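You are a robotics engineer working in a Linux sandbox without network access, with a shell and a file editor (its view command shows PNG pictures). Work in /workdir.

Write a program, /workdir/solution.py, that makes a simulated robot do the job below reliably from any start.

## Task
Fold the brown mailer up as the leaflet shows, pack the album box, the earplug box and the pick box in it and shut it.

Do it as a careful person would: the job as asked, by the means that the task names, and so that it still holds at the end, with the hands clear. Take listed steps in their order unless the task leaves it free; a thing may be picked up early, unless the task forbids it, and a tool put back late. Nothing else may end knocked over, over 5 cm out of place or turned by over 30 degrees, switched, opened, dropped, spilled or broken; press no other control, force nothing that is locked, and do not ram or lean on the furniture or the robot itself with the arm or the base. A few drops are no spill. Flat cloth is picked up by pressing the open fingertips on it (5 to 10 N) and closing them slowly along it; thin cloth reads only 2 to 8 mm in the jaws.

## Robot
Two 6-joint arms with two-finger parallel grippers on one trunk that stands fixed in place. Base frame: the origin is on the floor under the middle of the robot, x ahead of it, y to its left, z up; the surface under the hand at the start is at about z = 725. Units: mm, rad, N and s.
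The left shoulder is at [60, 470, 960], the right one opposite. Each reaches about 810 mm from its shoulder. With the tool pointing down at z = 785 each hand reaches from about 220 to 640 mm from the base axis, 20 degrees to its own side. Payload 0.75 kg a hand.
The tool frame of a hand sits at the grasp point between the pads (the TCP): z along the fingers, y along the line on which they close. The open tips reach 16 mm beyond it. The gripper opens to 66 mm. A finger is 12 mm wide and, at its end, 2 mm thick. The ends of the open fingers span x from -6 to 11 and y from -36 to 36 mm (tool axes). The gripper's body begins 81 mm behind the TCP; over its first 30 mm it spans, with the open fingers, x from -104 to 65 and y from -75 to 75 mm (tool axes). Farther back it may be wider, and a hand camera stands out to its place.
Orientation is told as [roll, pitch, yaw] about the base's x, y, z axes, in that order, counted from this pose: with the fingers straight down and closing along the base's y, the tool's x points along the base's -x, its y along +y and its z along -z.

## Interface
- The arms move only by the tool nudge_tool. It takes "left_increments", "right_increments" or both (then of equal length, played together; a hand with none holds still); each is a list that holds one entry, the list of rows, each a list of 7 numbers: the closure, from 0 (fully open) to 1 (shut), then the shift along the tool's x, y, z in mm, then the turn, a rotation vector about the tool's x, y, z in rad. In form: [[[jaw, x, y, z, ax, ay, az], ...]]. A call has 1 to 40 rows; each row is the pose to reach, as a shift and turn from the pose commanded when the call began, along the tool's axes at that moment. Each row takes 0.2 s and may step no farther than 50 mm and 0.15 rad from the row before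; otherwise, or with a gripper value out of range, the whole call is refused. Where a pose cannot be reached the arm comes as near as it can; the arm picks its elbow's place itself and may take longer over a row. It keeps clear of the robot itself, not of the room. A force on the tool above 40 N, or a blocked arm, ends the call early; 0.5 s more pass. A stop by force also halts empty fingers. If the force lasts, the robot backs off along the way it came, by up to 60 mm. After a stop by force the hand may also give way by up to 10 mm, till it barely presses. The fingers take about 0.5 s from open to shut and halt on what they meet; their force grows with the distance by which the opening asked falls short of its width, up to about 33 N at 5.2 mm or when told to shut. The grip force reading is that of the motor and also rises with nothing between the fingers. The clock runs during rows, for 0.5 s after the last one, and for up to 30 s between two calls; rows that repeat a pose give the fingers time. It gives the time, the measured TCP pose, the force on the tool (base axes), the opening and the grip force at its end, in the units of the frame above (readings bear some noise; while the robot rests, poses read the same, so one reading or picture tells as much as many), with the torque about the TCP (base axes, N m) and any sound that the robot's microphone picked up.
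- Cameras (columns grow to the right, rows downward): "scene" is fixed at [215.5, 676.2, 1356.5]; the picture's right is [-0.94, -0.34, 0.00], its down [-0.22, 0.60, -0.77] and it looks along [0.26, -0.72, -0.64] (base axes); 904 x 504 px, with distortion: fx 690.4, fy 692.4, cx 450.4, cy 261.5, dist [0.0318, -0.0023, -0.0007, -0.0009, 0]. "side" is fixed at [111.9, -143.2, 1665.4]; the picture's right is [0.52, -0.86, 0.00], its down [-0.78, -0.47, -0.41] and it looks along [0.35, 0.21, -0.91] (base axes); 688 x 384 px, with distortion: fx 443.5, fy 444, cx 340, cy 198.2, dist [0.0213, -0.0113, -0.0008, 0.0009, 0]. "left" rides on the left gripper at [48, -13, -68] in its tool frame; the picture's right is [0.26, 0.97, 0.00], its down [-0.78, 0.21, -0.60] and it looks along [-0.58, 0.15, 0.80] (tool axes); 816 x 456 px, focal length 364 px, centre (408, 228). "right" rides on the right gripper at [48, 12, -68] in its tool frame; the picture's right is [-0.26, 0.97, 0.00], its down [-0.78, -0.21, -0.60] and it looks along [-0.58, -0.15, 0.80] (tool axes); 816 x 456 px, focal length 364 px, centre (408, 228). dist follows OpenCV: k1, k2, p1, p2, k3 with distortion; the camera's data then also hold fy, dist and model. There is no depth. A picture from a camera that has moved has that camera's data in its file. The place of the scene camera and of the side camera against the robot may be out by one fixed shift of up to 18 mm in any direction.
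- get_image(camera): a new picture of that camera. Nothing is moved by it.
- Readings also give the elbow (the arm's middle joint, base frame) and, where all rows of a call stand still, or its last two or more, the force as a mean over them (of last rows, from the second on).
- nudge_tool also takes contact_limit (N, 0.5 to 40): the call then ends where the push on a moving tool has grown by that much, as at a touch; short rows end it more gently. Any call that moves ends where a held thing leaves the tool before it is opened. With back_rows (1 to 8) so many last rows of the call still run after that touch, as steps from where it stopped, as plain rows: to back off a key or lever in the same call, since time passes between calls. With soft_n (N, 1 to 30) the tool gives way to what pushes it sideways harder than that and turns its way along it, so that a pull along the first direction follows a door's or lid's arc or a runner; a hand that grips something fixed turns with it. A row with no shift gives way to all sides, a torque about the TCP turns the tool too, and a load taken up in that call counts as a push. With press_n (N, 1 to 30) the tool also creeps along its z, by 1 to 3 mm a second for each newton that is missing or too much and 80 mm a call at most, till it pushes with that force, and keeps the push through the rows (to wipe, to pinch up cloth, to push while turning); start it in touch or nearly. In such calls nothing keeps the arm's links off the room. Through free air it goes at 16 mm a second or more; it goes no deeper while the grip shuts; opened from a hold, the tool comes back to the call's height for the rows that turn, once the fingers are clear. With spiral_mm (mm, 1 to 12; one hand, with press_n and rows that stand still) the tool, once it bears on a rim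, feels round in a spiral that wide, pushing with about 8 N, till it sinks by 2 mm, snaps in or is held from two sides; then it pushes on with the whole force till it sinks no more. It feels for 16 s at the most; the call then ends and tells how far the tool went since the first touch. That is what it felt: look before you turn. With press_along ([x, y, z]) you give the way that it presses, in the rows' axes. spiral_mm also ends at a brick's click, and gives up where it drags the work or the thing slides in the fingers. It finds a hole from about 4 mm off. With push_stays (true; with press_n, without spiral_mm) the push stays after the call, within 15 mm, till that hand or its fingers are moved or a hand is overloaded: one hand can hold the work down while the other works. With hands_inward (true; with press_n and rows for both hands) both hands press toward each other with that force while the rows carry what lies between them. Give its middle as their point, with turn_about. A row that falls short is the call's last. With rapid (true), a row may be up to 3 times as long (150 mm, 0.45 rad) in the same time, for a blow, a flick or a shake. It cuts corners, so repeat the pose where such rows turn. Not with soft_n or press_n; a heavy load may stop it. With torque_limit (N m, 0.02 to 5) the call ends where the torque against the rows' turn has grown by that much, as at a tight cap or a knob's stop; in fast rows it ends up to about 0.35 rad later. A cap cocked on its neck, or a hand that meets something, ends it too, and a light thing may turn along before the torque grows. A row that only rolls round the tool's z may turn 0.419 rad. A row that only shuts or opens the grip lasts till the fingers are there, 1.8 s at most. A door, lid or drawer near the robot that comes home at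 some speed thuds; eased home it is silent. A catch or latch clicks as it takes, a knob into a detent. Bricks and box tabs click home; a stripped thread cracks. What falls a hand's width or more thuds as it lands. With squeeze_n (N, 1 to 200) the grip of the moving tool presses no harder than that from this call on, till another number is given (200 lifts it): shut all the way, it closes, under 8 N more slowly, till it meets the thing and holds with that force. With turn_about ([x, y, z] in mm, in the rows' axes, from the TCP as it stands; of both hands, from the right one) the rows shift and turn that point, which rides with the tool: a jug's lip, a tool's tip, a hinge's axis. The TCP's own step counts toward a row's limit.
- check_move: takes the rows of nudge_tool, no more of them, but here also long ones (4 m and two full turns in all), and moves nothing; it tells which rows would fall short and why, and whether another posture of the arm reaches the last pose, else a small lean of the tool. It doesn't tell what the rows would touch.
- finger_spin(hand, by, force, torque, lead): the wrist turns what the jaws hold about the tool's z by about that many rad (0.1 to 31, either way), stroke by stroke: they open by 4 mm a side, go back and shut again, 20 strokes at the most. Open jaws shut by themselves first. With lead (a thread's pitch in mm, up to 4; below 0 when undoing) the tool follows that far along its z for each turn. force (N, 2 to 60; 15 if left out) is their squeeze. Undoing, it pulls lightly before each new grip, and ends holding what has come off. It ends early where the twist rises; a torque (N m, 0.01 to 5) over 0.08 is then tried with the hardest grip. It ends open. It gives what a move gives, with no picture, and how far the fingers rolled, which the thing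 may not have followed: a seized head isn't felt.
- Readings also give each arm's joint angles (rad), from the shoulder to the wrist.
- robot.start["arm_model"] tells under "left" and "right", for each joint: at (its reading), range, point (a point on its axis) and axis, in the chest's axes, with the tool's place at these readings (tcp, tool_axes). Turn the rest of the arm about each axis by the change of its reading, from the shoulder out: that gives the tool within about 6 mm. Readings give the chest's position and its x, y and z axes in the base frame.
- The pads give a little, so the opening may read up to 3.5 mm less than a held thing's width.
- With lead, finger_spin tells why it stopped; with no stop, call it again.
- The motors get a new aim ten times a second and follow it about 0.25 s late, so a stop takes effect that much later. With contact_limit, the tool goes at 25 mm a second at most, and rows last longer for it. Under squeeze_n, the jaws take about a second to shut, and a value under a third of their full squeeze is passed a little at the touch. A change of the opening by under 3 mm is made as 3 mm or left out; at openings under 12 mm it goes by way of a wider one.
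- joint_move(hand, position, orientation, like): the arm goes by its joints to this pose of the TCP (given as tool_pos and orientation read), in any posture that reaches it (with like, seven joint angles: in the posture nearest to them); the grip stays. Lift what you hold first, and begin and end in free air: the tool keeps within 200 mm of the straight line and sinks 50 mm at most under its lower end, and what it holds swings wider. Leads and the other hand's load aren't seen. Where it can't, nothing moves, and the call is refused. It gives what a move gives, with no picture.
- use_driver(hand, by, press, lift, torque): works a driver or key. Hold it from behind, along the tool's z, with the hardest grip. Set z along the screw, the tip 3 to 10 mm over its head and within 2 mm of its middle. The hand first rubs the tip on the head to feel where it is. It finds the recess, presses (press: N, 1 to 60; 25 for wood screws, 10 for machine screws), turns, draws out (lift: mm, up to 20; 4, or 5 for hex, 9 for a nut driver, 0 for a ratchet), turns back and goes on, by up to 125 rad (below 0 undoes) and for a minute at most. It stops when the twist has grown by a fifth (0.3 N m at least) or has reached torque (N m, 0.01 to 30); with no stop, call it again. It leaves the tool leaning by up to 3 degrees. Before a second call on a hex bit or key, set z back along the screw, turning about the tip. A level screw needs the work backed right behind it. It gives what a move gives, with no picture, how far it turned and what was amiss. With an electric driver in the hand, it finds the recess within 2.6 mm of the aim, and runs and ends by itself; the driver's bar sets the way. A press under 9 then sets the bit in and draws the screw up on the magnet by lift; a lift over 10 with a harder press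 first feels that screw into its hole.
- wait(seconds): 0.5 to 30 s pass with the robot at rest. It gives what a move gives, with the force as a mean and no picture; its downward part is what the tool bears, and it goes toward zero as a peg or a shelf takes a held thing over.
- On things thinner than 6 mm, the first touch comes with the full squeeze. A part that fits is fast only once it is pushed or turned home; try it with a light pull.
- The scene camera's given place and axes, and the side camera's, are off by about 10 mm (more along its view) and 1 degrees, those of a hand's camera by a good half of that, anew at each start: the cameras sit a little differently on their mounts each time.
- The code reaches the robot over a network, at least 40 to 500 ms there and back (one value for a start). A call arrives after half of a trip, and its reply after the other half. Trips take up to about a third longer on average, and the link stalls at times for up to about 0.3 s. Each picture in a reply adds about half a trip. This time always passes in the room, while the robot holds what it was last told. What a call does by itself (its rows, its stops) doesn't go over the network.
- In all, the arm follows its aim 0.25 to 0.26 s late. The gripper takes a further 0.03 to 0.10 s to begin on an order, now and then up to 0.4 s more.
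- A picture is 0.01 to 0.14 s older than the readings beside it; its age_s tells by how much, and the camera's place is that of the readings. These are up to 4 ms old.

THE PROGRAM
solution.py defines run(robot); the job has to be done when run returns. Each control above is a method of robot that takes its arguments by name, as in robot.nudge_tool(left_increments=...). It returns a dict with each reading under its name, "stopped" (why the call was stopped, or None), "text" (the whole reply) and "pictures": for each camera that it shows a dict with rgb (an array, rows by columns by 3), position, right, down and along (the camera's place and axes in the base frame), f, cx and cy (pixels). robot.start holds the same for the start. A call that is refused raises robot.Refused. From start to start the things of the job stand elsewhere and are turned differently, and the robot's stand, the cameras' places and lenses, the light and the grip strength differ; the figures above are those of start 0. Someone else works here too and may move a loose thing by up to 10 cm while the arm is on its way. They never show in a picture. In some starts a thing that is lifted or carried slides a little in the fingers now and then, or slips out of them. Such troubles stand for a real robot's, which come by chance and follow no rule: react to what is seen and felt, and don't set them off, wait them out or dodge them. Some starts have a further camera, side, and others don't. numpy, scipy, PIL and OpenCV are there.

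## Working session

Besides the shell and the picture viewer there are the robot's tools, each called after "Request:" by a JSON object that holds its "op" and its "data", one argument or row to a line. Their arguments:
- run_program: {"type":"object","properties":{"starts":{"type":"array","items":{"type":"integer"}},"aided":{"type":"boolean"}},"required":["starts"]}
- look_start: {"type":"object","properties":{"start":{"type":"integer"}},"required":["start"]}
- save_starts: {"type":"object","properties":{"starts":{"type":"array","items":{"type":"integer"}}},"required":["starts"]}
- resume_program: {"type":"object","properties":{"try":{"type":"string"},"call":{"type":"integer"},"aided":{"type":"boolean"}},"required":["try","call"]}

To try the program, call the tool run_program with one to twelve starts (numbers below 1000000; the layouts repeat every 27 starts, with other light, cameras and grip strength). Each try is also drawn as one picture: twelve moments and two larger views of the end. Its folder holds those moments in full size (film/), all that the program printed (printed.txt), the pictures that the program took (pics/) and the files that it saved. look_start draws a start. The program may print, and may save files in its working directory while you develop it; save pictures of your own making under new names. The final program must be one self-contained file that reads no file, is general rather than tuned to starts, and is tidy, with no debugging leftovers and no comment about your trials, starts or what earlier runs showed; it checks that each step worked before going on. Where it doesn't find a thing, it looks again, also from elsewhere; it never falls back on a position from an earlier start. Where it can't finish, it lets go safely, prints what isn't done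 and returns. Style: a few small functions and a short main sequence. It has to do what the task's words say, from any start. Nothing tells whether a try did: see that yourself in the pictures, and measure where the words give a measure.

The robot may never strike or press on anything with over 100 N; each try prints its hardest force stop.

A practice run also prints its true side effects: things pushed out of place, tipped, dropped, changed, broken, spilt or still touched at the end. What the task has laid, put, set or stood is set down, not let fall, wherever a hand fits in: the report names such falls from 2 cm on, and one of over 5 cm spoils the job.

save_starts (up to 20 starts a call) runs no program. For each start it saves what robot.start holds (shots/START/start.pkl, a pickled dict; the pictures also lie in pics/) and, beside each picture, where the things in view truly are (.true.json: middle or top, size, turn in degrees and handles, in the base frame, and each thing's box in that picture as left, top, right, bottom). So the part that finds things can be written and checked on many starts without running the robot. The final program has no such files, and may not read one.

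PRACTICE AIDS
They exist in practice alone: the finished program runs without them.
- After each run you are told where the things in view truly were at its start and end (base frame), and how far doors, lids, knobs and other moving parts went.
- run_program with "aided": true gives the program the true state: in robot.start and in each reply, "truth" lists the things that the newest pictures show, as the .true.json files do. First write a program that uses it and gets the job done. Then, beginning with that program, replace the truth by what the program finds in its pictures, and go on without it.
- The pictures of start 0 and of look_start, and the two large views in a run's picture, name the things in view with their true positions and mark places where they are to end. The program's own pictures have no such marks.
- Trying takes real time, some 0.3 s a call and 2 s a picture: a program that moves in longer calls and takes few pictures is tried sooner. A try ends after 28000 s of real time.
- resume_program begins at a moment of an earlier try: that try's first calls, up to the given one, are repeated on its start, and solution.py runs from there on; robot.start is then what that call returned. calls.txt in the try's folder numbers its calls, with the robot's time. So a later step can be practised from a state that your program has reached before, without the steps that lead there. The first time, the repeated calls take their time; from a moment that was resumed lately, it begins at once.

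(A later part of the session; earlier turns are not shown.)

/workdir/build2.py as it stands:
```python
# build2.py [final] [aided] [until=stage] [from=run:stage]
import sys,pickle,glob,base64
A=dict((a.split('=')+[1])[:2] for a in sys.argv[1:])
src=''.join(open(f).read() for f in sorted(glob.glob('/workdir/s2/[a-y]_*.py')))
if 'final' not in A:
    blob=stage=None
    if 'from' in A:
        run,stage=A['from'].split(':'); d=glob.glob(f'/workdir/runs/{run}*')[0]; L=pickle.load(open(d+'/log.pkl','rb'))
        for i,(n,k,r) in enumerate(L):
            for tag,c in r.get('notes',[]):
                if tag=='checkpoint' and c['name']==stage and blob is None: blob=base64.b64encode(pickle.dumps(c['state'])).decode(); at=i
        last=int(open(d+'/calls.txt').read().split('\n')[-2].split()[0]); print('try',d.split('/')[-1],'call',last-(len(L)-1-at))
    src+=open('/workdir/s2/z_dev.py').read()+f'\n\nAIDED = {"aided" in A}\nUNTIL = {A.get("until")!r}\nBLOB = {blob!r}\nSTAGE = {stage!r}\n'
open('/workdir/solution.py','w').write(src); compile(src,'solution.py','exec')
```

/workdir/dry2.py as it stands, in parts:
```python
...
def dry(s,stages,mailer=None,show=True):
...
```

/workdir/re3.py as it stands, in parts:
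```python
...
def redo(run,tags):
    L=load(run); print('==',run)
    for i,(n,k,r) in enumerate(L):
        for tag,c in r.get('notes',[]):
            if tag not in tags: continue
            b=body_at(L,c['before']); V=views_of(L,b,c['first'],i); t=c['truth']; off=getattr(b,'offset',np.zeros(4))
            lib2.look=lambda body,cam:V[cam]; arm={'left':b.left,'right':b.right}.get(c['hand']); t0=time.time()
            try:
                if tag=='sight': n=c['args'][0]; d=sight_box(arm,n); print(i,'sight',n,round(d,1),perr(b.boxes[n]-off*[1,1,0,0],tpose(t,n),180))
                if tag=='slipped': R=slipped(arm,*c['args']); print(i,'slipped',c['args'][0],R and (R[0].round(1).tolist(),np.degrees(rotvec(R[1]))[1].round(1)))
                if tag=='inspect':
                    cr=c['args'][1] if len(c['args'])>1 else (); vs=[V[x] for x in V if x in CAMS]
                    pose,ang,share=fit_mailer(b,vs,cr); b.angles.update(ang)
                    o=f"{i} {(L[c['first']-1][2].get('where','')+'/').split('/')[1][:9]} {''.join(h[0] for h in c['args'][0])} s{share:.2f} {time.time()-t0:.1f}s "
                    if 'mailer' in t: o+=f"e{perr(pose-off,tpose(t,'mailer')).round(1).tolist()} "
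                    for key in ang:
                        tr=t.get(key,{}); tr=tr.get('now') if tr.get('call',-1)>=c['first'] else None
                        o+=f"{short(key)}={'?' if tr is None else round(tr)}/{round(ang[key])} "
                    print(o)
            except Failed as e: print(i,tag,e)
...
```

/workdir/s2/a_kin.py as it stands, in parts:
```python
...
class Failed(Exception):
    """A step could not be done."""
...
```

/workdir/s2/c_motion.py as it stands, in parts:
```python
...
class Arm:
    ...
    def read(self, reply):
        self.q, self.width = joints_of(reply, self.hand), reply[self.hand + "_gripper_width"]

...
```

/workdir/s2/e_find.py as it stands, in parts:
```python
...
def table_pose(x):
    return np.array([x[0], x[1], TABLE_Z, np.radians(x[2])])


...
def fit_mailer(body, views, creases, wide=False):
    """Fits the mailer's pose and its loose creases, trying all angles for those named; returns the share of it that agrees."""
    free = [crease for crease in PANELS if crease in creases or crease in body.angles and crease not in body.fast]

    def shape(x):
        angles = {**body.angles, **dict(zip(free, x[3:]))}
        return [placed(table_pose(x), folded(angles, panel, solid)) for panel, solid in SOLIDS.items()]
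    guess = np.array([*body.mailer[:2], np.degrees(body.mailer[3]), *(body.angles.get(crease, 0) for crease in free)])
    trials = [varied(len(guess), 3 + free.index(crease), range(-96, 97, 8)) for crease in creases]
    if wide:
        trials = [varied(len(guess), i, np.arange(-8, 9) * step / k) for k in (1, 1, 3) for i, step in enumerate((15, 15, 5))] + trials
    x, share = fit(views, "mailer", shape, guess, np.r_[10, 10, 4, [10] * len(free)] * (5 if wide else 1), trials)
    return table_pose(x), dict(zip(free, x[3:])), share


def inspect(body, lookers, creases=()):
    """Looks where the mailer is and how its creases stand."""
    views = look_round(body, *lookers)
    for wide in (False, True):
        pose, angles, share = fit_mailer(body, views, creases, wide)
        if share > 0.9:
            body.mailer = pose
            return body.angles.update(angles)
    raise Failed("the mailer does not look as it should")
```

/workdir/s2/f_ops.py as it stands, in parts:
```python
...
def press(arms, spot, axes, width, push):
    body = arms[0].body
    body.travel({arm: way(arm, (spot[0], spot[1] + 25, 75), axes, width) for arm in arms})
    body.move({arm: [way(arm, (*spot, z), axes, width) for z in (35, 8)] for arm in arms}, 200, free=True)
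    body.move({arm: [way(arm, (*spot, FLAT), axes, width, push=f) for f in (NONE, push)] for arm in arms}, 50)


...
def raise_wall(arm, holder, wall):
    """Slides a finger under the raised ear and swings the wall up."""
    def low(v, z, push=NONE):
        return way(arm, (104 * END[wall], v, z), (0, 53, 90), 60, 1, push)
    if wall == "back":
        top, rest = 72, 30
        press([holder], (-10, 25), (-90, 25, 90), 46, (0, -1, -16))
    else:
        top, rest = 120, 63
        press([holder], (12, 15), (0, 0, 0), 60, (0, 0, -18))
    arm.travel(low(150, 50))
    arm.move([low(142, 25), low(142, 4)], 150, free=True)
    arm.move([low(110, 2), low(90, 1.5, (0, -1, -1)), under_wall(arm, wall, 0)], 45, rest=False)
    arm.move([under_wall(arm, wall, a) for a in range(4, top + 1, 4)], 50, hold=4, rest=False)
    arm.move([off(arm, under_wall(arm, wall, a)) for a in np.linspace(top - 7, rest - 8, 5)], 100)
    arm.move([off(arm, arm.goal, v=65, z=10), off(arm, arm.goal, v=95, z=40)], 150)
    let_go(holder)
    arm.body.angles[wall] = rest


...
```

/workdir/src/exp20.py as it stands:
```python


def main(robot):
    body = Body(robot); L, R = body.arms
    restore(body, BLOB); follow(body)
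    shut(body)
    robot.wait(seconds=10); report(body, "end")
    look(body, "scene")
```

```bash
cd /workdir; grep -n "^def " src/ops.py | head -80; grep -n "front" src/exp1[0-9].py src/exp20.py | head -40
```

```text
6:def way(body, arm, point, axes, width, finger=0, push=(0, 0, 0)):
13:def slack(step, by=(0, 0, 0)):
17:def press(body, arm, spot, axes, width, push, over=60):
23:def let_go(body, arm, height=40):
27:def face(angles, panel, point, force=0.0):
33:def prise(body, arm, u, rim, radius, top):
47:def under_wall(body, arm, wall, angle):
55:def raise_wall(body, arm, wall, top):
66:def behind_lid(body, arm, angle, v=52, force=0.7):
71:def drag(body, goal):
88:def hold_side(body, arm, force=14):
92:def on_front(body, arm, z, width, push=0):
96:def grip_front(body, arm):
103:def leave_front(body, arm):
108:def on_ear(body, arm, wall, angle, force=0.0):
117:def fold_ear(body, arm, wall, dwell=12):
128:def side_angles(outer, rolled):
133:def under_side(body, arm, angle, force=0.0):
138:def raise_side(body, arm, holder):
151:def leaning(out, back):
159:def rolling(body, arm, outer, rolled, force=2.0):
169:def astride(body, arm, z, width, v=80, push=0):
173:def roll_side(body, arm):
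184:def seat(body, arm):
194:def leave_side(body, arm):
199:def inside_lid(body, arm, angle, force=0.0):
204:def open_lid(body, arm, top=-62):
216:def on_back(body, arm, back, lid, v, axes, force):
221:def fold_back(body, arm):
237:def stand_back(body, arm):
247:def joints(arm, step):
251:def travel(body, goals, speed=225):
260:def ease(arm, step):
272:def grasp_for(arm, pose, holds):
278:def take(body, arm, name, pose):
287:def put_in(body, arm, name, hold, level):
305:def on_side(body, arm, z, width, push=0):
309:def grip_side(body, arm):
316:def release_side(body, arm):
324:def on_flap(body, arm, hold, lid, angle, width, out=0, down=0):
336:def pinch_flap(body, arm, hold, lid):
343:def fold_flap(body, arm, hold, lid, held, top):
348:def release_flap(body, arm, width=24, out=55):
353:def on_wing(body, arm, lid, angle, r, force=0.0):
358:def wings_in(body, driver, pusher, start):
372:def on_lid(body, arm, angle, force=0.0, over=0.0, h=70):
377:def before_tuck(body, arm, lid, tuck, force=0.0, over=0.0):
382:def shut(body):
src/exp10.py:6:    body.move({R: [R.goal._replace(width=30.0, push=np.zeros(3))]}); body.move({R: [on_front(body, R, 50, 30)]}); body.move({R: [on_front(body, R, 50, 0)]}, hold=2); body.move({R: [on_front(body, R, 50, 0, 12)]})
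src/exp10.py:9:    fold_ear(body, L, "front")
src/exp12.py:8:    leave_front(body, R); report(body, "left front")
src/exp12.py:10:    grip_front(body, L); follow(body)
src/exp12.py:13:    fold_ear(body, R, "front")
src/exp12.py:20:    leave_front(body, L); report(body, "left front")
src/exp13.py:9:    body.move({R: [slack(on_front(body, R, 105, 50), (0, -120, 0))]}, 200); follow(body)
src/exp13.py:10:    grip_front(body, R); say(body, "gripped", R)
src/exp13.py:14:    fold_ear(body, L, "front")
src/exp14.py:4:    leave_front(body, old)
src/exp14.py:5:    body.move({old: [slack(old.goal, (0, 170 * old.side, 20))], new: [slack(on_front(body, new, 105, 50), (0, 170 * new.side, 20))]}, 200); follow(body)
src/exp14.py:6:    grip_front(body, new); follow(body); report(body, "swapped")
src/exp14.py:12:    fold_ear(body, L, "front")
src/exp14.py:16:    fold_ear(body, R, "front")
src/exp14.py:29:    leave_front(body, R)
src/exp15.py:6:    grip_front(body, L); follow(body)
src/exp16.py:18:    for wall, table in (("back", BACK), ("front", FRONT)):
src/exp17.py:4:    leave_front(body, old)
src/exp17.py:5:    body.move({old: [slack(old.goal, (0, 170 * old.side, 20))], new: [slack(on_front(body, new, 105, 50), (0, 170 * new.side, 20))]}, 200); follow(body)
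src/exp17.py:6:    grip_front(body, new); follow(body); report(body, "swapped")
src/exp17.py:21:    leave_front(body, R)
src/exp18.py:4:    leave_front(body, old)
src/exp18.py:5:    body.move({old: [slack(old.goal, (0, 170 * old.side, 20))], new: [slack(on_front(body, new, 105, 50), (0, 170 * new.side, 20))]}, 200); follow(body)
src/exp18.py:6:    grip_front(body, new); follow(body); report(body, "swapped")
src/exp18.py:9:def to_front(body, arm):
src/exp18.py:10:    travel(body, {arm: slack(on_front(body, arm, 105, 50), (0, 130 * arm.side, 20))}); follow(body)
src/exp18.py:11:    grip_front(body, arm); follow(body); report(body, "holding")
src/exp18.py:14:def off_front(body, arm):
src/exp18.py:15:    leave_front(body, arm)
src/exp18.py:23:    leave_front(body, L)
src/exp18.py:28:    to_front(body, R)
src/exp18.py:33:    off_front(body, R)
```

```bash
cd /workdir; sed -n 45,66p src/ops.py; cat src/exp16.py | head -40; cat src/exp8.py | head -50; ls runs
```

```text
def under_wall(body, arm, wall, angle):
    """The waypoint with the lower finger under the end of the front or back wall."""
    front = wall == "front"
    place, push = face({wall: angle}, wall, (-104 if front else 104, np.interp(angle, (0, 30, 60), (77, 73, 68))), np.interp(angle, (0, 15, 40), (0, 3.3, 2.6)))
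    axes = (np.clip(angle - 20, 0, 75), np.interp(angle, (0, 90, 130), (53, 55, 42)), 90) if front else (0, np.interp(angle, (0, 30), (53, 60)), 90)
    return way(body, arm, place + (0, 0, 1.5 * (angle < 5)), axes, 60, 1, push + (0, np.interp(angle, (0, 20, 60), (-4, -2, 0)), 0))


def raise_wall(body, arm, wall, top):
    """Slides a finger under the prised ear and swings the wall up."""
    u = -104 if wall == "front" else 104
    body.move({arm: [way(body, arm, (u, 142, z), (0, 53, 90), 60, 1) for z in (35, 4)]}, 150, free=True)
    body.move({arm: [way(body, arm, (u, 110, 2), (0, 53, 90), 60, 1), way(body, arm, (u, 90, 1.5), (0, 53, 90), 60, 1, (0, -1, -1)), under_wall(body, arm, wall, 0)]}, 45, rest=False)
    report(body, "under", [arm])
    for part in np.array_split(np.linspace(0, top, 16)[1:], 3):
        body.move({arm: [under_wall(body, arm, wall, a) for a in part]}, 50, rest=False)
        report(body, f"{wall} {part[-1]:.0f}", [arm])


def behind_lid(body, arm, angle, v=52, force=0.7):


def on_wall(body, arm, wall, angle, r, v, axes, force):
    place, push = face({wall: angle}, wall, (49 + r if wall == "back" else -49 - r, v), force)
    return way(body, arm, place, axes, 0, 0, push)


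BACK = [(58, 82, 62, (0, 60, 54), 0), (75, 82, 62, (0, 60, 50), 1), (105, 62, 50, (0, 55, 42), 2), (122, 60, 30, (0, 45, 35), 3), (135, 60, 20, (0, 35, 30), 4),
        (145, 60, 20, (0, 30, 30), 7), (155, 60, 20, (0, 28, 30), 11), (165, 60, 20, (0, 26, 30), 15)]
FRONT = [(35, 52, 45, (0, 40, 85), 0), (70, 52, 45, (0, 30, 90), 1), (100, 55, 35, (0, 22, 130), 2.5), (122, 58, 25, (0, 28, 165), 3), (135, 58, 20, (0, 32, 170), 4),
         (145, 58, 20, (0, 35, 175), 7), (155, 58, 20, (0, 37, 175), 11), (165, 58, 20, (0, 38, 175), 15)]


def main(robot):
    body = Body(robot); L, R = body.arms
    restore(body, BLOB); follow(body)
    out = rz(body.mailer[3]) @ (0, -1, 0)
    for wall, table in (("back", BACK), ("front", FRONT)):
        path = [on_wall(body, R, wall, *x) for x in table]
        body.move({R: [slack(path[0], 110 * out + (0, 0, 45)), slack(path[0], 40 * out + (0, 0, 10)), path[0]]}, 200)
        body.move({R: path[1:5]}, 80, rest=False); report(body, "135", [R])
        for step in path[5:]:
            body.move({R: [step]}, 40, hold=3, rest=False); report(body, "more", [R])
        body.take(robot.wait(seconds=3)); report(body, "dwell")
        look(body, "scene")
        back = [slack(step) for step in path[:0:-1]]
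        body.move({R: back + [slack(back[-1], 110 * out + (0, 0, 45))]}, 120); report(body, "free")
        if wall == "back":
            body.move({R: [slack(R.goal, (-70, -50, 10))]}, 200)
    checkpoint(body, "walls")


def main(robot):
    body = Body(robot); L, R = body.arms
    restore(body, BLOB); follow(body)
    body.move({L: [slack(L.goal, (0, 20, 60)), slack(L.goal, (30, 120, 70))]}, 200)
    hold_side(body, L, 8)
    let_go(body, R, 100)
    hold_side(body, R, 8)
    drag(body, np.array([362, 0, TABLE_Z, 0])); follow(body); report(body, "after")
    body.move({L: [L.goal._replace(push=np.array([0, 0, -16.0]))], R: [slack(R.goal), slack(R.goal, (0, 0, 40))]})
    s = behind_lid(body, R, 19, 52, 0)
    body.move({R: [slack(s, (-60, -120, 50)), slack(s, (0, -50, 0))]}, 200, free=True)
    body.move({R: [s]}, 80); report(body, "straddle", [R])
    checkpoint(body, "straddle")
    for a, b in ((20, 60), (60, 100), (100, 130), (130, 145)):
        body.move({R: [behind_lid(body, R, x) for x in np.linspace(a, b, 5)[1:]]}, 110, rest=False); report(body, f"lid {b}", [R])
    look(body, "scene")
    body.move({R: [behind_lid(body, R, x, force=0) for x in np.linspace(145, 80, 6)[1:]]}, 150, rest=False); report(body, "back", [R])
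    body.move({R: [slack(R.goal, (0, -60, 0))]}, 150); report(body, "free")
    look(body, "scene")
    checkpoint(body, "walls")
003_start0
004_start21
005_start21
006_start21
007_start21
008_start21
009_start21
010_start21
011_start21
012_start21
013_start21
014_start21
015_start21
016_start21
017_start21
018_start21
019_start21
020_start21
021_start21
022_start21
023_start21
024_start21
025_start21
026_start21
027_start21
028_start21
029_start21
030_start21
031_start21
032_start21
033_start21
034_start21
035_start21
036_start21
037_start21
038_start21
039_start21
040_start21
041_start21
042_start21
044_start14
044_start2
044_start9
045_start0
045_start12
045_start18
045_start20
045_start3
045_start9
```

```bash
cd /workdir; grep -n "raise_wall" src/exp*.py; cat src/exp7.py | head -40; cat runs/012_start21/printed.txt | cut -c1-220 | head -30
```

```text
src/exp6.py:7:    raise_wall(body, L, "back", 60)
src/exp6.py:21:    raise_wall(body, L, "front", 135)


def main(robot):
    body = Body(robot); L, R = body.arms
    restore(body, BLOB); follow(body)
    def on(a, f=2.6, r=55):
        place, push = face({"front": a}, "front", (-49 - r, 45), f)
        return way(body, L, place, (0, 30, 100), 0, 0, push)
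    body.move({L: [slack(L.goal, (-5, 0, 0))]}, 150, free=True); report(body, "start", [L])
    for top, dwell in ((135, 0), (135, 15), (150, 0)):
        body.move({L: [on(a, r=50) for a in np.linspace(50, top, 8)]}, 70); report(body, f"top {top}", [L])
        if dwell: body.take(robot.wait(seconds=dwell)); report(body, "dwell")
        body.move({L: [on(a, 0, 50) for a in np.linspace(top, 50, 6)]}, 90); report(body, "free")
    body.take(robot.wait(seconds=10)); report(body, "later")
    look(body, "scene")
    checkpoint(body, "over")
lean 25 N 6: [-1: 85.3,125.4,0.8 edge z 0.0 F9] [0: 85.4,125.6,0.8 edge z 0.0 F8] [4: 84.8,125.3,1.4 edge z 1.0 F4] [8: 84.7,125.5,4.2 edge z 3.7 F4] [12: 85.0,125.3,6.5 edge z 6.1 F4] [12: 85.8,124.7,7.7 edge z 6.3 F5] 
lean 50 N 6: [-1: 87.3,126.1,1.5 edge z 0.2 F11] [0: 86.4,126.3,1.2 edge z 0.2 F9] [4: 82.0,126.4,1.7 edge z 0.4 F6] [8: 81.7,125.6,5.0 edge z 2.3 F5] [12: 81.5,125.9,6.6 edge z 4.1 F5] [12: 81.7,125.7,6.7 edge z 4.4 F9]
lean 60 N 3: [-1: 87.1,126.7,2.4 edge z 0.0 F5] [0: 86.8,127.0,2.0 edge z 0.1 F4] [4: 84.0,126.1,2.9 edge z 0.4 F2] [8: 84.2,126.0,5.5 edge z 2.7 F4] [12: 84.5,125.8,9.0 edge z 5.8 F2] [12: 84.5,125.8,8.9 edge z 6.0 F5] 
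lean 0 N 6: [-1: 77.6,110.0,2.2 edge z -0.0 F2] [0: 72.8,104.5,2.2 edge z 0.0 F-1] [4: 71.4,104.5,5.4 edge z 0.0 F-0] [8: 71.1,104.8,7.0 edge z 0.0 F-1] [12: 73.1,102.8,12.1 edge z 0.0 F-1] [12: 74.2,101.8,13.1 edge z 0.
lean 50 N 3: [-1: 86.4,126.7,1.3 edge z 0.1 F7] [0: 85.5,125.8,1.5 edge z 0.1 F6] [4: 83.2,126.2,1.5 edge z 0.1 F3] [8: 77.4,116.4,7.6 edge z 0.1 F-2] [12: 78.1,116.1,10.6 edge z 0.1 F-3] [12: 78.1,114.7,11.2 edge z 0.1 
```

```bash
cd /workdir; cat src/exp6.py; grep -l "front 135" runs/0*/printed.txt; for f in $(grep -l "front 135" runs/0*/printed.txt | tail -1); do cut -c1-250 $f; done
```

```text
def main(robot):
    body = Body(robot); L, R = body.arms
    restore(body, BLOB); follow(body)
    press(body, R, (-10, 25), (-90, 25, 90), 46, (0, -1, -16))
    raise_wall(body, L, "back", 60)
    g = L.goal
    body.move({L: [slack(g), slack(g, (0, 50, 10)), slack(g, (-30, 80, 20))]}, 150); report(body, "back free")
    hold_side(body, L, 10)
    drag(body, np.array([368, 0, TABLE_Z, 0])); follow(body)
    let_go(body, R)
    press(body, R, (-80, 30), (-90, 25, 90), 46, (0, -4, -17))
    let_go(body, L)
    prise(body, L, -80, 124.7, 44.7, 55); report(body, "free")
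    hold_side(body, L, 8)
    let_go(body, R); follow(body)
    press(body, R, (20, 30), (0, 16, 40), 0, (0, 0, -16))
    let_go(body, L)
    checkpoint(body, "fear")
    raise_wall(body, L, "front", 135)
    look(body, "scene")
    body.move({L: [under_wall(body, L, "front", a) for a in (120, 100, 85)]}, 80); report(body, "back off")
    body.move({L: [slack(L.goal, (0, 50, 10))]}, 100); report(body, "front free")
    checkpoint(body, "front")
    look(body, "scene")
runs/018_start21/printed.txt
4 under: l(105,62,26) e(1,3,1) | M344,6,1 back=6 Lbe=35 Lout=3 Ltop=2
5 back 20: l(100,61,39) e(-1,2,-5) | M344,6,1 back=22 Lbe=30 Lout=3 Ltop=2
6 back 40: l(93,61,56) e(0,5,-6) | M344,6,1 back=42 Lbe=30 Lout=3 Ltop=2
7 back 60: l(80,61,67) e(2,8,-7) | M344,6,1 back=63 Lbe=30 Lout=3
8 back free: | M343,7,2 back=22 Lbe=24 Lout=4 Ltop=2
11 dragged: l(-8,137,5) e(-8,-3,2) r(-22,-19,5) e(-12,6,2) | M351,7,1 back=22 Lbe=24 Ltop=2
18 prised: l(-81,91,44) e(-1,2,-2) | M352,6,1 back=22 Lbe=24 Lfe=54 Lout=3 Ltop=2
19 free: | M352,6,1 back=22 Lbe=24 Lfe=24 Lout=3 Ltop=2
CHECKPOINT fear 25
27 under: l(-109,59,24) e(-5,1,-1) | M352,6,1 back=22 front=6 Lbe=24 Lfe=33 Lout=3 Ltop=2
28 front 45: l(-84,57,57) e(-8,2,-4) | M353,6,2 t11 back=23 front=14 Lbe=24 Lfe=30 Lout=4 Ltop=2 Rout=2
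29 front 90: l(-25,66,61) e(-3,3,-4) | M355,7,0 t7 back=23 front=75 Lbe=24 Lfe=25 Lout=4 Ltop=2 Rout=2
30 front 135: l(8,61,45) e(-10,-1,-2) | M367,8,-9 back=23 front=97 Lbe=24 Lfe=24 Ltop=2
32 back off: | M368,8,-9 back=23 front=67 Lbe=24 Lfe=24 Lout=3 Ltop=2
33 front free: | M368,8,-9 back=23 front=51 Lfe=24 Lout=3 Ltop=2
CHECKPOINT front 33
```

```bash
cd /workdir; python3 - <<'E'
import re
s=open('s2/f_ops.py').read()
s=s.replace("press([holder], (12, 15), (0, 0, 0), 60, (0, 0, -18))","press([holder], (14, 38), (0, 0, 0), 66, (0, 0, -20))")
s=s.replace("np.interp(angle, (0, 30, 60), (77, 73, 68))","np.interp(angle, (0, 30, 60, 90), (77, 73, 68, 62))")
s=s.replace("top, rest = 120, 63","top, rest = 116, 60")
open('s2/f_ops.py','w').write(s)
s=open('s2/e_find.py').read()
old=s[s.index("    for wide in (False, True):\n        pose, angles, share"):]
new='''    fits = [fit_mailer(body, views, creases)]
    if fits[0][0] < 0.96:
        fits.append(fit_mailer(body, views, creases, wide=True))
    share, pose, angles = max(fits, key=lambda found: found[0])
    if share < 0.85:
        raise Failed("the mailer does not look as it should")
    body.mailer = pose
    body.angles.update(angles)
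'''
s=s.replace(old,new).replace("return table_pose(x), dict(zip(free, x[3:])), share","return share, table_pose(x), dict(zip(free, x[3:]))")
open('s2/e_find.py','w').write(s)
s=open('re3.py').read().replace("pose,ang,share=fit_mailer","share,pose,ang=fit_mailer"); open('re3.py','w').write(s)
E
cat > d3.py <<'E'
from dry2 import *
f=dry(21,sys.argv[1:],(368,0,725,0))
E
python3 d3.py lift_back lift_front stand_walls
```

```text
lift_back 85; lift_front 93; stand_walls 94; 
time 277 calls 80
!! hands lift_front/raise_wall#53:12 lift_front/raise_wall#54:15 lift_front/raise_wall#55:12
!! left leaflet stand_walls/swing_lid#63:5 stand_walls/overfold#68:4
!! left j1 stand_walls/overfold#68:1 stand_walls/overfold#69:3
```

```bash
cd /workdir; python3 build2.py
```

```text
(no output)
```

Request:
{"op": "run_program", "data": {
  "starts": [1,4,7,11,16,21],
  "aided": true
}}

```text
start 1: the program ran to its end; ended at 251 s after 122 calls; force stops 0; side effects: none; picture: runs/046_start1/film.png
truly, at the start (base frame, mm): brown mailer middle [243.0, 2.0, 726.0], turned -115.0 degrees; album box middle [514.0, 132.0, 733.0], turned -80.0 degrees; brown mailer inside top [247.0, 0.0, 728.0], turned -115.0 degrees; earplug box middle [521.0, -287.0, 733.0], turned -21.0 degrees; pick box middle [403.0, 146.0, 733.0], turned -35.0 degrees; brown mailer left inner wall middle [325.0, 180.0, 726.0], turned to -0.0 degrees (shut 90.0, open 0.0); brown mailer left wall top middle [309.0, 146.0, 726.0], turned to -0.0 degrees (shut 90.0, open 0.0); brown mailer right lid wing middle [354.0, -156.0, 726.0], turned to 0.0 degrees (shut 90.0, open 0.0); brown mailer left back ear middle [361.0, 60.0, 726.0], turned to 0.0 degrees (shut 90.0, open 0.0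); brown mailer left outer wall middle [293.0, 110.0, 726.0], turned to -0.0 degrees (shut 90.0, open 0.0); brown mailer right back ear middle [276.0, -125.0, 726.0], turned to 0.0 degrees (shut 90.0, open 0.0); brown mailer lid middle [396.0, -68.0, 726.0], turned to -0.0 degrees (shut 90.0, open 0.0); brown mailer left lid wing middle [435.0, 22.0, 726.0], turned to 0.0 degrees (shut 90.0, open 0.0); brown mailer tuck flap middle [467.0, -101.0, 726.0], turned to -0.0 degrees (shut 90.0, open 0.0); brown mailer back wall middle [320.0, -33.0, 726.0], turned to -0.0 degrees (shut 90.0, open 0.0); brown mailer left front ear middle [210.0, 129.0, 726.0], turned to -0.0 degrees (shut 90.0, open 0.0)
truly, at the end (base frame, mm): brown mailer middle [243.0, 2.0, 726.0], turned -115.0 degrees; album box middle [501.0, 288.0, 733.0], turned 0.0 degrees; brown mailer inside top [247.0, 0.0, 728.0], turned -115.0 degrees; earplug box middle [521.0, -287.0, 733.0], turned -21.0 degrees; pick box middle [615.0, 286.0, 733.0], turned 180.0 degrees; brown mailer left inner wall middle [325.0, 180.0, 726.0], turned to -0.0 degrees (shut 90.0, open 0.0); brown mailer left wall top middle [309.0, 146.0, 726.0], turned to -0.0 degrees (shut 90.0, open 0.0); brown mailer left front ear middle [210.0, 129.0, 726.0], turned to -0.0 degrees (shut 90.0, open 0.0); brown mailer right inner wall middle [162.0, -176.0, 726.0], turned to -0.0 degrees (shut 90.0, open 0.0); brown mailer right wall top middle [178.0, -141.0, 726.0], turned to -0.0 degrees (shut 90.0, open 0.0); brown mailer left outer wall middle [293.0, 110.0, 726.0], turned to -0.0 degrees (shut 90.0, open 0.0); brown mailer right outer wall middle [194.0, -106.0, 726.0], turned to -0.0 degrees (shut 90.0, open 0.0); brown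 mailer right back ear middle [276.0, -125.0, 726.0], turned to 0.0 degrees (shut 90.0, open 0.0); brown mailer right lid wing middle [354.0, -156.0, 726.0], turned to 0.0 degrees (shut 90.0, open 0.0); brown mailer right front ear middle [126.0, -56.0, 726.0], turned to -0.0 degrees (shut 90.0, open 0.0); brown mailer left back ear middle [361.0, 60.0, 726.0], turned to 0.0 degrees (shut 90.0, open 0.0)
truly, parts that move: brown mailer left inner wall turns from 90 (shut) to 0 (open) degrees: -0 at the start, -0 to -0 on the way, -0 at the end; brown mailer left wall top turns from 90 (shut) to 0 (open) degrees: -0 at the start, -0 to -0 on the way, -0 at the end; brown mailer right lid wing turns from 90 (shut) to 0 (open) degrees: 0 at the start, 0 to 0 on the way, 0 at the end; brown mailer left back ear turns from 90 (shut) to 0 (open) degrees: 0 at the start, 0 to 0 on the way, 0 at the end; brown mailer left outer wall turns from 90 (shut) to 0 (open) degrees: -0 at the start, -0 to -0 on the way, -0 at the end; brown mailer right back ear turns from 90 (shut) to 0 (open) degrees: 0 at the start, 0 to 0 on the way, 0 at the end; brown mailer lid turns from 90 (shut) to 0 (open) degrees: -0 at the start, -0 to -0 on the way, -0 at the end; brown mailer left lid wing turns from 90 (shut) to 0 (open) degrees: 0 at the start, 0 to 0 on the way, 0 at the end
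misfit 0.5331714547708684 [163, 177, 127, 158, 190, 194, 196, 141, 124, 142, 113, 170]
scene 173
side 255
FAILED 122 wrapped/lift_back/slide_to/wrapped/wrapped/inspect/look_round/look the blank could not be slid into place
cpu 29

start 4: the program ran to its end; ended at 250 s after 131 calls; force stops 1, the hardest at 40 N; side effects: mailer is still touched; picture: runs/046_start4/film.png
truly, at the start (base frame, mm): brown mailer middle [315.0, 23.0, 726.0], turned -104.0 degrees; album box middle [482.0, 296.0, 733.0], turned 154.0 degrees; brown mailer inside top [319.0, 22.0, 728.0], turned -104.0 degrees; earplug box middle [451.0, -234.0, 733.0], turned -67.0 degrees; pick box middle [528.0, 191.0, 733.0], turned -15.0 degrees; brown mailer right back ear middle [371.0, -95.0, 726.0], turned to 0.0 degrees (shut 90.0, open 0.0); brown mailer right outer wall middle [287.0, -93.0, 726.0], turned to -0.0 degrees (shut 90.0, open 0.0); brown mailer right wall top middle [277.0, -131.0, 726.0], turned to -0.0 degrees (shut 90.0, open 0.0); brown mailer back wall middle [397.0, 3.0, 726.0], turned to -0.0 degrees (shut 90.0, open 0.0); brown mailer right lid wing middle [453.0, -112.0, 726.0], turned to 0.0 degrees (shut 90.0, open 0.0); brown mailer right inner wall middle [268.0, -167.0, 726.0], turned to -0.0 degrees (shut 90.0, open 0.0); brown mailer left inner wall middle [361.0, 213.0, 726.0], turned to -0.0 degrees (shut 90.0, open 0.0); brown mailer left wall top middle [352.0, 176.0, 726.0], turned to -0.0 degrees (shut 90.0, open 0.0); brown mailer right front ear middle [210.0, -56.0, 726.0], turned to -0.0 degrees (shut 90.0, open 0.0); brown mailer lid middle [477.0, -17.0, 726.0], turned to -0.0 degrees (shut 90.0, open 0.0); brown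 mailer left outer wall middle [343.0, 138.0, 726.0], turned to -0.0 degrees (shut 90.0, open 0.0)
truly, at the end (base frame, mm): brown mailer middle [317.0, 14.0, 726.0], turned -91.0 degrees; album box middle [504.0, 307.0, 733.0], turned -149.0 degrees; brown mailer inside top [321.0, 14.0, 728.0], turned -91.0 degrees; earplug box middle [521.0, -299.0, 733.0], turned 0.0 degrees; pick box middle [613.0, 350.0, 733.0], turned 1.0 degrees; brown mailer left back ear middle [401.0, 113.0, 734.0], turned to 19.5 degrees (shut 90.0, open 0.0); brown mailer left lid wing middle [485.0, 110.0, 727.0], turned to 0.1 degrees (shut 90.0, open 0.0); brown mailer front wall middle [233.0, 15.0, 727.0], turned to 0.1 degrees (shut 90.0, open 0.0); brown mailer right outer wall middle [316.0, -105.0, 727.0], turned to 0.0 degrees (shut 90.0, open 0.0); brown mailer back wall middle [402.0, 13.0, 726.0], turned to -0.0 degrees (shut 90.0, open 0.0); brown mailer right front ear middle [233.0, -87.0, 727.0], turned to 0.0 degrees (shut 90.0, open 0.0); brown mailer lid middle [485.0, 12.0, 726.0], turned to 0.0 degrees (shut 90.0, open 0.0); brown mailer right back ear middle [399.0, -88.0, 727.0], turned to 0.1 degrees (shut 90.0, open 0.0); brown mailer left outer wall middle [318.0, 133.0, 726.0], turned to 0.0 degrees (shut 90.0, open 0.0); brown mailer right wall top middle [316.0, -144.0, 727.0], turned to -0.0 degrees (shut 90.0, open 0.0); brown mailer left wall top middle [319.0, 172.0, 726.0], turned to 0.0 degrees (shut 90.0, open 0.0)
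truly, parts that move: brown mailer right back ear turns from 90 (shut) to 0 (open) degrees: 0 at the start, -0.2 to 0.1 on the way, 0.1 at the end; brown mailer right outer wall turns from 90 (shut) to 0 (open) degrees: -0 at the start, -0 to -0 on the way, 0 at the end; brown mailer right wall top turns from 90 (shut) to 0 (open) degrees: -0 at the start, -0 to -0 on the way, -0 at the end; brown mailer back wall turns from 90 (shut) to 0 (open) degrees: -0 at the start, -0 to -0 on the way, -0 at the end; brown mailer right lid wing turns from 90 (shut) to 0 (open) degrees: 0 at the start, 0 to 0.1 on the way, 0.1 at the end; brown mailer right inner wall turns from 90 (shut) to 0 (open) degrees: -0 at the start, -0 to -0 on the way, -0 at the end; brown mailer left inner wall turns from 90 (shut) to 0 (open) degrees: -0 at the start, -0 to -0 on the way, -0 at the end; brown mailer left wall top turns from 90 (shut) to 0 (open) degrees: -0 at the start, -0 to -0 on the way, 0 at the end
misfit 0.5537593087709116 [245, 209, 157, 163, 177, 165, 236, 207, 140, 159, 138, 188]
scene 263
side 325
131 wrapped/lift_back/lift_wall/raise_wall STOP stopped in row 8 (left hand): the force on the tool passed its limit a
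FAILED 131 wrapped/lift_back/lift_wall/raise_wall stopped in row 8 (left hand): the force on the tool passed its limit at 40 N (the readings are from after the stop); the commanded pose is now the measured one
cpu 18

start 7: the program ran to its end; ended at 243 s after 126 calls; force stops 1, the hardest at 40 N; side effects: mailer is still touched; picture: runs/046_start7/film.png
truly, at the start (base frame, mm): brown mailer middle [265.0, 54.0, 726.0], turned -100.0 degrees; album box middle [383.0, 299.0, 733.0], turned 147.0 degrees; brown mailer inside top [269.0, 54.0, 728.0], turned -100.0 degrees; earplug box middle [361.0, -208.0, 733.0], turned -88.0 degrees; pick box middle [536.0, 358.0, 733.0], turned -96.0 degrees; brown mailer right back ear middle [330.0, -60.0, 726.0], turned to 0.0 degrees (shut 90.0, open 0.0); brown mailer right outer wall middle [245.0, -63.0, 726.0], turned to -0.0 degrees (shut 90.0, open 0.0); brown mailer back wall middle [349.0, 40.0, 726.0], turned to -0.0 degrees (shut 90.0, open 0.0); brown mailer right wall top middle [238.0, -101.0, 726.0], turned to -0.0 degrees (shut 90.0, open 0.0); brown mailer right front ear middle [166.0, -32.0, 726.0], turned to -0.0 degrees (shut 90.0, open 0.0); brown mailer right inner wall middle [232.0, -139.0, 726.0], turned to -0.0 degrees (shut 90.0, open 0.0); brown mailer right lid wing middle [412.0, -71.0, 726.0], turned to 0.0 degrees (shut 90.0, open 0.0); brown mailer front wall middle [182.0, 69.0, 726.0], turned to 0.0 degrees (shut 90.0, open 0.0); brown mailer lid middle [430.0, 26.0, 726.0], turned to -0.0 degrees (shut 90.0, open 0.0); brown mailer left back ear middle [364.0, 140.0, 726.0], turned to 0.0 degrees (shut 90.0, open 0.0); brown mailer left outer wall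 middle [285.0, 172.0, 726.0], turned to -0.0 degrees (shut 90.0, open 0.0)
truly, at the end (base frame, mm): brown mailer middle [287.0, 12.0, 726.0], turned -92.0 degrees; album box middle [483.0, 290.0, 733.0], turned 150.0 degrees; brown mailer inside top [291.0, 11.0, 728.0], turned -92.0 degrees; earplug box middle [511.0, -291.0, 733.0], turned -1.0 degrees; pick box middle [536.0, 358.0, 733.0], turned -96.0 degrees; brown mailer left back ear middle [374.0, 107.0, 736.0], turned to 26.7 degrees (shut 90.0, open 0.0); brown mailer left lid wing middle [457.0, 103.0, 727.0], turned to 0.1 degrees (shut 90.0, open 0.0); brown mailer front wall middle [203.0, 15.0, 727.0], turned to 0.1 degrees (shut 90.0, open 0.0); brown mailer right outer wall middle [282.0, -107.0, 727.0], turned to 0.0 degrees (shut 90.0, open 0.0); brown mailer back wall middle [372.0, 8.0, 726.0], turned to 0.0 degrees (shut 90.0, open 0.0); brown mailer right front ear middle [200.0, -86.0, 727.0], turned to 0.0 degrees (shut 90.0, open 0.0); brown mailer lid middle [454.0, 5.0, 727.0], turned to 0.0 degrees (shut 90.0, open 0.0); brown mailer left outer wall middle [292.0, 130.0, 727.0], turned to 0.0 degrees (shut 90.0, open 0.0); brown mailer right back ear middle [366.0, -93.0, 727.0], turned to 0.2 degrees (shut 90.0, open 0.0); brown mailer right wall top middle [281.0, -146.0, 727.0], turned to -0.0 degrees (shut 90.0, open 0.0); brown mailer left wall top middle [293.0, 169.0, 727.0], turned to -0.0 degrees (shut 90.0, open 0.0)
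truly, parts that move: brown mailer right back ear turns from 90 (shut) to 0 (open) degrees: 0 at the start, -0.1 to 0.2 on the way, 0.2 at the end; brown mailer right outer wall turns from 90 (shut) to 0 (open) degrees: -0 at the start, -0 to -0 on the way, 0 at the end; brown mailer back wall turns from 90 (shut) to 0 (open) degrees: -0 at the start, -0 to -0 on the way, 0 at the end; brown mailer right wall top turns from 90 (shut) to 0 (open) degrees: -0 at the start, -0 to -0 on the way, -0 at the end; brown mailer right front ear turns from 90 (shut) to 0 (open) degrees: -0 at the start, -0 to -0 on the way, 0 at the end; brown mailer right inner wall turns from 90 (shut) to 0 (open) degrees: -0 at the start, -0 to -0 on the way, -0 at the end; brown mailer right lid wing turns from 90 (shut) to 0 (open) degrees: 0 at the start, 0 to 0.1 on the way, 0.1 at the end; brown mailer front wall turns from 90 (shut) to 0 (open) degrees: 0 at the start, 0 to 0.1 on the way, 0.1 at the end
misfit 0.4315367885502575 [207, 200, 132, 160, 167, 183, 200, 176, 161, 159, 123, 179]
scene 258
side 294
126 wrapped/lift_back/lift_wall/raise_wall STOP stopped in row 9 (left hand): the force on the tool passed its limit a
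FAILED 126 wrapped/lift_back/lift_wall/raise_wall stopped in row 9 (left hand): the force on the tool passed its limit at 40 N (the readings are from after the stop); the commanded pose is now the measured one
cpu 16

start 11: the program ran to its end; ended at 409 s after 176 calls; force stops 1, the hardest at 40 N; side effects: mailer is still touched; picture: runs/046_start11/film.png
truly, at the start (base frame, mm): brown mailer middle [362.0, -7.0, 726.0], turned -56.0 degrees; album box middle [466.0, 290.0, 733.0], turned -95.0 degrees; brown mailer inside top [366.0, -5.0, 728.0], turned -56.0 degrees; earplug box middle [597.0, -161.0, 733.0], turned 3.0 degrees; pick box middle [663.0, 268.0, 733.0], turned -50.0 degrees; brown mailer left lid wing middle [446.0, 167.0, 726.0], turned to 0.0 degrees (shut 90.0, open 0.0); brown mailer front wall middle [293.0, -54.0, 726.0], turned to 0.0 degrees (shut 90.0, open 0.0); brown mailer right front ear middle [350.0, -138.0, 726.0], turned to -0.0 degrees (shut 90.0, open 0.0); brown mailer left front ear middle [237.0, 31.0, 726.0], turned to -0.0 degrees (shut 90.0, open 0.0); brown mailer left back ear middle [375.0, 123.0, 726.0], turned to 0.0 degrees (shut 90.0, open 0.0); brown mailer right outer wall middle [429.0, -106.0, 726.0], turned to -0.0 degrees (shut 90.0, open 0.0); brown mailer tuck flap middle [567.0, 131.0, 726.0], turned to -0.0 degrees (shut 90.0, open 0.0); brown mailer lid middle [501.0, 86.0, 726.0], turned to -0.0 degrees (shut 90.0, open 0.0); brown mailer left outer wall middle [296.0, 92.0, 726.0], turned to -0.0 degrees (shut 90.0, open 0.0); brown mailer left inner wall middle [253.0, 155.0, 726.0], turned to -0.0 degrees (shut 90.0, open 0.0); brown mailer right wall top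 middle [451.0, -138.0, 726.0], turned to -0.0 degrees (shut 90.0, open 0.0)
truly, at the end (base frame, mm): brown mailer middle [371.0, -4.0, 726.0], turned -90.0 degrees; album box middle [503.0, 297.0, 733.0], turned 150.0 degrees; brown mailer inside top [375.0, -4.0, 728.0], turned -90.0 degrees; earplug box middle [510.0, -305.0, 733.0], turned 30.0 degrees; pick box middle [663.0, 268.0, 733.0], turned -50.0 degrees; brown mailer left front ear middle [288.0, 96.0, 735.0], turned to 23.5 degrees (shut 90.0, open 0.0); brown mailer back wall middle [450.0, -4.0, 745.0], turned to 30.4 degrees (shut 90.0, open 0.0); brown mailer right outer wall middle [370.0, -123.0, 727.0], turned to 0.1 degrees (shut 90.0, open 0.0); brown mailer right back ear middle [448.0, -106.0, 744.0], turned to 0.1 degrees (shut 90.0, open 0.0); brown mailer left outer wall middle [371.0, 115.0, 727.0], turned to 0.0 degrees (shut 90.0, open 0.0); brown mailer front wall middle [286.0, -4.0, 727.0], turned to 0.2 degrees (shut 90.0, open 0.0); brown mailer left wall top middle [371.0, 154.0, 727.0], turned to 0.6 degrees (shut 90.0, open 0.0); brown mailer right wall top middle [370.0, -162.0, 727.0], turned to 0.4 degrees (shut 90.0, open 0.0); brown mailer right front ear middle [287.0, -105.0, 727.0], turned to 0.0 degrees (shut 90.0, open 0.0); brown mailer left inner wall middle [371.0, 192.0, 727.0], turned to 0.0 degrees (shut 90.0, open 0.0); brown mailer lid middle [522.0, -4.0, 786.0], turned to -0.4 degrees (shut 90.0, open 0.0)
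truly, parts that move: brown mailer left lid wing turns from 90 (shut) to 0 (open) degrees: 0 at the start, 0 to 0.1 on the way, 0.1 at the end; brown mailer front wall turns from 90 (shut) to 0 (open) degrees: 0 at the start, 0 to 0.3 on the way, 0.2 at the end; brown mailer right front ear turns from 90 (shut) to 0 (open) degrees: -0 at the start, -0 to -0 on the way, 0 at the end; brown mailer left front ear turns from 90 (shut) to 0 (open) degrees: -0 at the start, -0 to 51.9 on the way, 23.5 at the end; brown mailer left back ear turns from 90 (shut) to 0 (open) degrees: 0 at the start, -0.1 to 52.9 on the way, 24 at the end; brown mailer right outer wall turns from 90 (shut) to 0 (open) degrees: -0 at the start, -0 to 0.2 on the way, 0.1 at the end; brown mailer tuck flap turns from 90 (shut) to 0 (open) degrees: -0 at the start, -0 to -0 on the way, -0 at the end; brown mailer lid turns from 90 (shut) to 0 (open) degrees: -0 at the start, -0.4 to -0 on the way, -0.4 at the end
misfit 0.6375764792637323 [203, 177, 150, 171, 101, 203, 172, 172, 148, 164, 119, 174]
scene 171
side 288
176 wrapped/lift_front/lift_wall/raise_wall STOP stopped in row 8 (left hand): the force on the tool passed its limit a
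FAILED 176 wrapped/lift_front/lift_wall/raise_wall stopped in row 8 (left hand): the force on the tool passed its limit at 40 N (the readings are from after the stop); the commanded pose is now the measured one
cpu 20

start 16: the program ran to its end; ended at 276 s after 145 calls; force stops 1, the hardest at 40 N; side effects: mailer is still touched; picture: runs/046_start16/film.png
truly, at the start (base frame, mm): brown mailer middle [340.0, 93.0, 726.0], turned -105.0 degrees; album box middle [327.0, 356.0, 733.0], turned 5.0 degrees; brown mailer inside top [344.0, 92.0, 728.0], turned -105.0 degrees; earplug box middle [473.0, -208.0, 733.0], turned -33.0 degrees; pick box middle [498.0, 308.0, 733.0], turned -103.0 degrees; brown mailer left inner wall middle [391.0, 282.0, 726.0], turned to -0.0 degrees (shut 90.0, open 0.0); brown mailer left wall top middle [381.0, 246.0, 726.0], turned to -0.0 degrees (shut 90.0, open 0.0); brown mailer right wall top middle [299.0, -59.0, 726.0], turned to -0.0 degrees (shut 90.0, open 0.0); brown mailer right outer wall middle [309.0, -22.0, 726.0], turned to -0.0 degrees (shut 90.0, open 0.0); brown mailer right inner wall middle [289.0, -96.0, 726.0], turned to -0.0 degrees (shut 90.0, open 0.0); brown mailer right front ear middle [233.0, 17.0, 726.0], turned to -0.0 degrees (shut 90.0, open 0.0); brown mailer left outer wall middle [371.0, 208.0, 726.0], turned to -0.0 degrees (shut 90.0, open 0.0); brown mailer right back ear middle [394.0, -26.0, 726.0], turned to 0.0 degrees (shut 90.0, open 0.0); brown mailer left front ear middle [286.0, 213.0, 726.0], turned to -0.0 degrees (shut 90.0, open 0.0); brown mailer left back ear middle [447.0, 170.0, 726.0], turned to 0.0 degrees (shut 90.0, open 0.0); brown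 mailer front wall middle [259.0, 115.0, 726.0], turned to 0.0 degrees (shut 90.0, open 0.0)
truly, at the end (base frame, mm): brown mailer middle [338.0, 6.0, 726.0], turned -90.0 degrees; album box middle [477.0, 363.0, 733.0], turned 0.0 degrees; brown mailer inside top [342.0, 6.0, 728.0], turned -90.0 degrees; earplug box middle [531.0, -299.0, 733.0], turned 1.0 degrees; pick box middle [547.0, 305.0, 733.0], turned -179.0 degrees; brown mailer left back ear middle [420.0, 106.0, 735.0], turned to 23.8 degrees (shut 90.0, open 0.0); brown mailer left lid wing middle [504.0, 104.0, 727.0], turned to 0.1 degrees (shut 90.0, open 0.0); brown mailer front wall middle [253.0, 5.0, 727.0], turned to 0.0 degrees (shut 90.0, open 0.0); brown mailer right outer wall middle [338.0, -113.0, 727.0], turned to 0.0 degrees (shut 90.0, open 0.0); brown mailer back wall middle [422.0, 6.0, 726.0], turned to -0.0 degrees (shut 90.0, open 0.0); brown mailer right front ear middle [255.0, -96.0, 727.0], turned to 0.0 degrees (shut 90.0, open 0.0); brown mailer left outer wall middle [337.0, 125.0, 727.0], turned to 0.0 degrees (shut 90.0, open 0.0); brown mailer right back ear middle [421.0, -96.0, 727.0], turned to 0.1 degrees (shut 90.0, open 0.0); brown mailer left wall top middle [337.0, 163.0, 727.0], turned to 0.0 degrees (shut 90.0, open 0.0); brown mailer lid middle [505.0, 6.0, 727.0], turned to -0.0 degrees (shut 90.0, open 0.0); brown mailer right wall top middle [338.0, -152.0, 727.0], turned to 0.0 degrees (shut 90.0, open 0.0)
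truly, parts that move: brown mailer left inner wall turns from 90 (shut) to 0 (open) degrees: -0 at the start, -0 to -0 on the way, 0 at the end; brown mailer left wall top turns from 90 (shut) to 0 (open) degrees: -0 at the start, -0 to -0 on the way, 0 at the end; brown mailer right wall top turns from 90 (shut) to 0 (open) degrees: -0 at the start, -0 to -0 on the way, 0 at the end; brown mailer right outer wall turns from 90 (shut) to 0 (open) degrees: -0 at the start, -0 to -0 on the way, 0 at the end; brown mailer right inner wall turns from 90 (shut) to 0 (open) degrees: -0 at the start, -0 to -0 on the way, 0 at the end; brown mailer right front ear turns from 90 (shut) to 0 (open) degrees: -0 at the start, -0 to -0 on the way, 0 at the end; brown mailer left outer wall turns from 90 (shut) to 0 (open) degrees: -0 at the start, -0 to 0.1 on the way, 0 at the end; brown mailer right back ear turns from 90 (shut) to 0 (open) degrees: 0 at the start, -0.1 to 0.1 on the way, 0.1 at the end
misfit 0.47025172576320784 [246, 207, 161, 176, 144, 196, 236, 224, 165, 193, 135, 195]
scene 247
side 289
145 wrapped/lift_back/lift_wall/raise_wall STOP stopped in row 7 (left hand): the force on the tool passed its limit a
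FAILED 145 wrapped/lift_back/lift_wall/raise_wall stopped in row 7 (left hand): the force on the tool passed its limit at 40 N (the readings are from after the stop); the commanded pose is now the measured one
cpu 18

start 21: the program ran to its end; ended at 357 s after 165 calls; force stops 0; side effects: none; picture: runs/046_start21/film.png
truly, at the start (base frame, mm): brown mailer middle [347.0, 9.0, 726.0], turned -91.0 degrees; album box middle [275.0, 307.0, 733.0], turned 87.0 degrees; brown mailer inside top [351.0, 9.0, 728.0], turned -91.0 degrees; earplug box middle [574.0, -264.0, 733.0], turned 62.0 degrees; pick box middle [545.0, 206.0, 733.0], turned 86.0 degrees; brown mailer right outer wall middle [345.0, -110.0, 726.0], turned to -0.0 degrees (shut 90.0, open 0.0); brown mailer right wall top middle [344.0, -149.0, 726.0], turned to -0.0 degrees (shut 90.0, open 0.0); brown mailer right front ear middle [262.0, -90.0, 726.0], turned to -0.0 degrees (shut 90.0, open 0.0); brown mailer right back ear middle [428.0, -94.0, 726.0], turned to 0.0 degrees (shut 90.0, open 0.0); brown mailer right inner wall middle [343.0, -187.0, 726.0], turned to -0.0 degrees (shut 90.0, open 0.0); brown mailer front wall middle [263.0, 11.0, 726.0], turned to 0.0 degrees (shut 90.0, open 0.0); brown mailer back wall middle [432.0, 7.0, 726.0], turned to -0.0 degrees (shut 90.0, open 0.0); brown mailer right lid wing middle [511.0, -93.0, 726.0], turned to 0.0 degrees (shut 90.0, open 0.0); brown mailer left inner wall middle [352.0, 205.0, 726.0], turned to -0.0 degrees (shut 90.0, open 0.0); brown mailer lid middle [515.0, 5.0, 726.0], turned to -0.0 degrees (shut 90.0, open 0.0); brown mailer left wall top middle [351.0, 167.0, 726.0], turned to -0.0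 degrees (shut 90.0, open 0.0)
truly, at the end (base frame, mm): brown mailer middle [379.0, 0.0, 750.0], turned -91.0 degrees; album box middle [500.0, 302.0, 733.0], turned 151.0 degrees; brown mailer inside top [383.0, 0.0, 749.0], turned -91.0 degrees; earplug box middle [574.0, -264.0, 733.0], turned 62.0 degrees; pick box middle [608.0, 333.0, 733.0], turned 1.0 degrees; brown mailer right front ear middle [329.0, -101.0, 807.0], turned to 0.0 degrees (shut 90.0, open 0.0); brown mailer left front ear middle [340.0, 101.0, 808.0], turned to 22.4 degrees (shut 90.0, open 0.0); brown mailer right inner wall middle [376.0, -196.0, 751.0], turned to -0.0 degrees (shut 90.0, open 0.0); brown mailer left inner wall middle [382.0, 196.0, 751.0], turned to -0.0 degrees (shut 90.0, open 0.0); brown mailer right wall top middle [376.0, -158.0, 750.0], turned to 0.6 degrees (shut 90.0, open 0.0); brown mailer left wall top middle [381.0, 158.0, 750.0], turned to 1.2 degrees (shut 90.0, open 0.0); brown mailer right outer wall middle [377.0, -119.0, 750.0], turned to 0.4 degrees (shut 90.0, open 0.0); brown mailer left outer wall middle [380.0, 119.0, 750.0], turned to -0.0 degrees (shut 90.0, open 0.0); brown mailer front wall middle [330.0, 1.0, 808.0], turned to 53.8 degrees (shut 90.0, open 0.0); brown mailer left back ear middle [457.0, 98.0, 738.0], turned to 26.3 degrees (shut 90.0, open 0.0); brown mailer right back ear middle [454.0, -103.0, 729.0], turned to 0.1 degrees (shut 90.0, open 0.0)
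truly, parts that move: brown mailer right outer wall turns from 90 (shut) to 0 (open) degrees: -0 at the start, -0.1 to 0.5 on the way, 0.4 at the end; brown mailer right wall top turns from 90 (shut) to 0 (open) degrees: -0 at the start, -0 to 0.7 on the way, 0.6 at the end; brown mailer right front ear turns from 90 (shut) to 0 (open) degrees: -0 at the start, -0 to -0 on the way, 0 at the end; brown mailer right back ear turns from 90 (shut) to 0 (open) degrees: 0 at the start, 0 to 0.1 on the way, 0.1 at the end; brown mailer right inner wall turns from 90 (shut) to 0 (open) degrees: -0 at the start, -0 to -0 on the way, -0 at the end; brown mailer front wall turns from 90 (shut) to 0 (open) degrees: 0 at the start, 0 to 99.8 on the way, 53.8 at the end; brown mailer back wall turns from 90 (shut) to 0 (open) degrees: -0 at the start, -0 to 75 on the way, 31.4 at the end; brown mailer right lid wing turns from 90 (shut) to 0 (open) degrees: 0 at the start, 0 to 0.1 on the way, 0.1 at the end
misfit 0.6877780634269125 [234, 226, 174, 186, 144, 201, 249, 224, 167, 189, 158, 179]
scene 311
side 351
FAILED 165 wrapped/lift_front/lift_wall/wrapped/wrapped/inspect/look_round/look the mailer does not look as it should
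cpu 23
```

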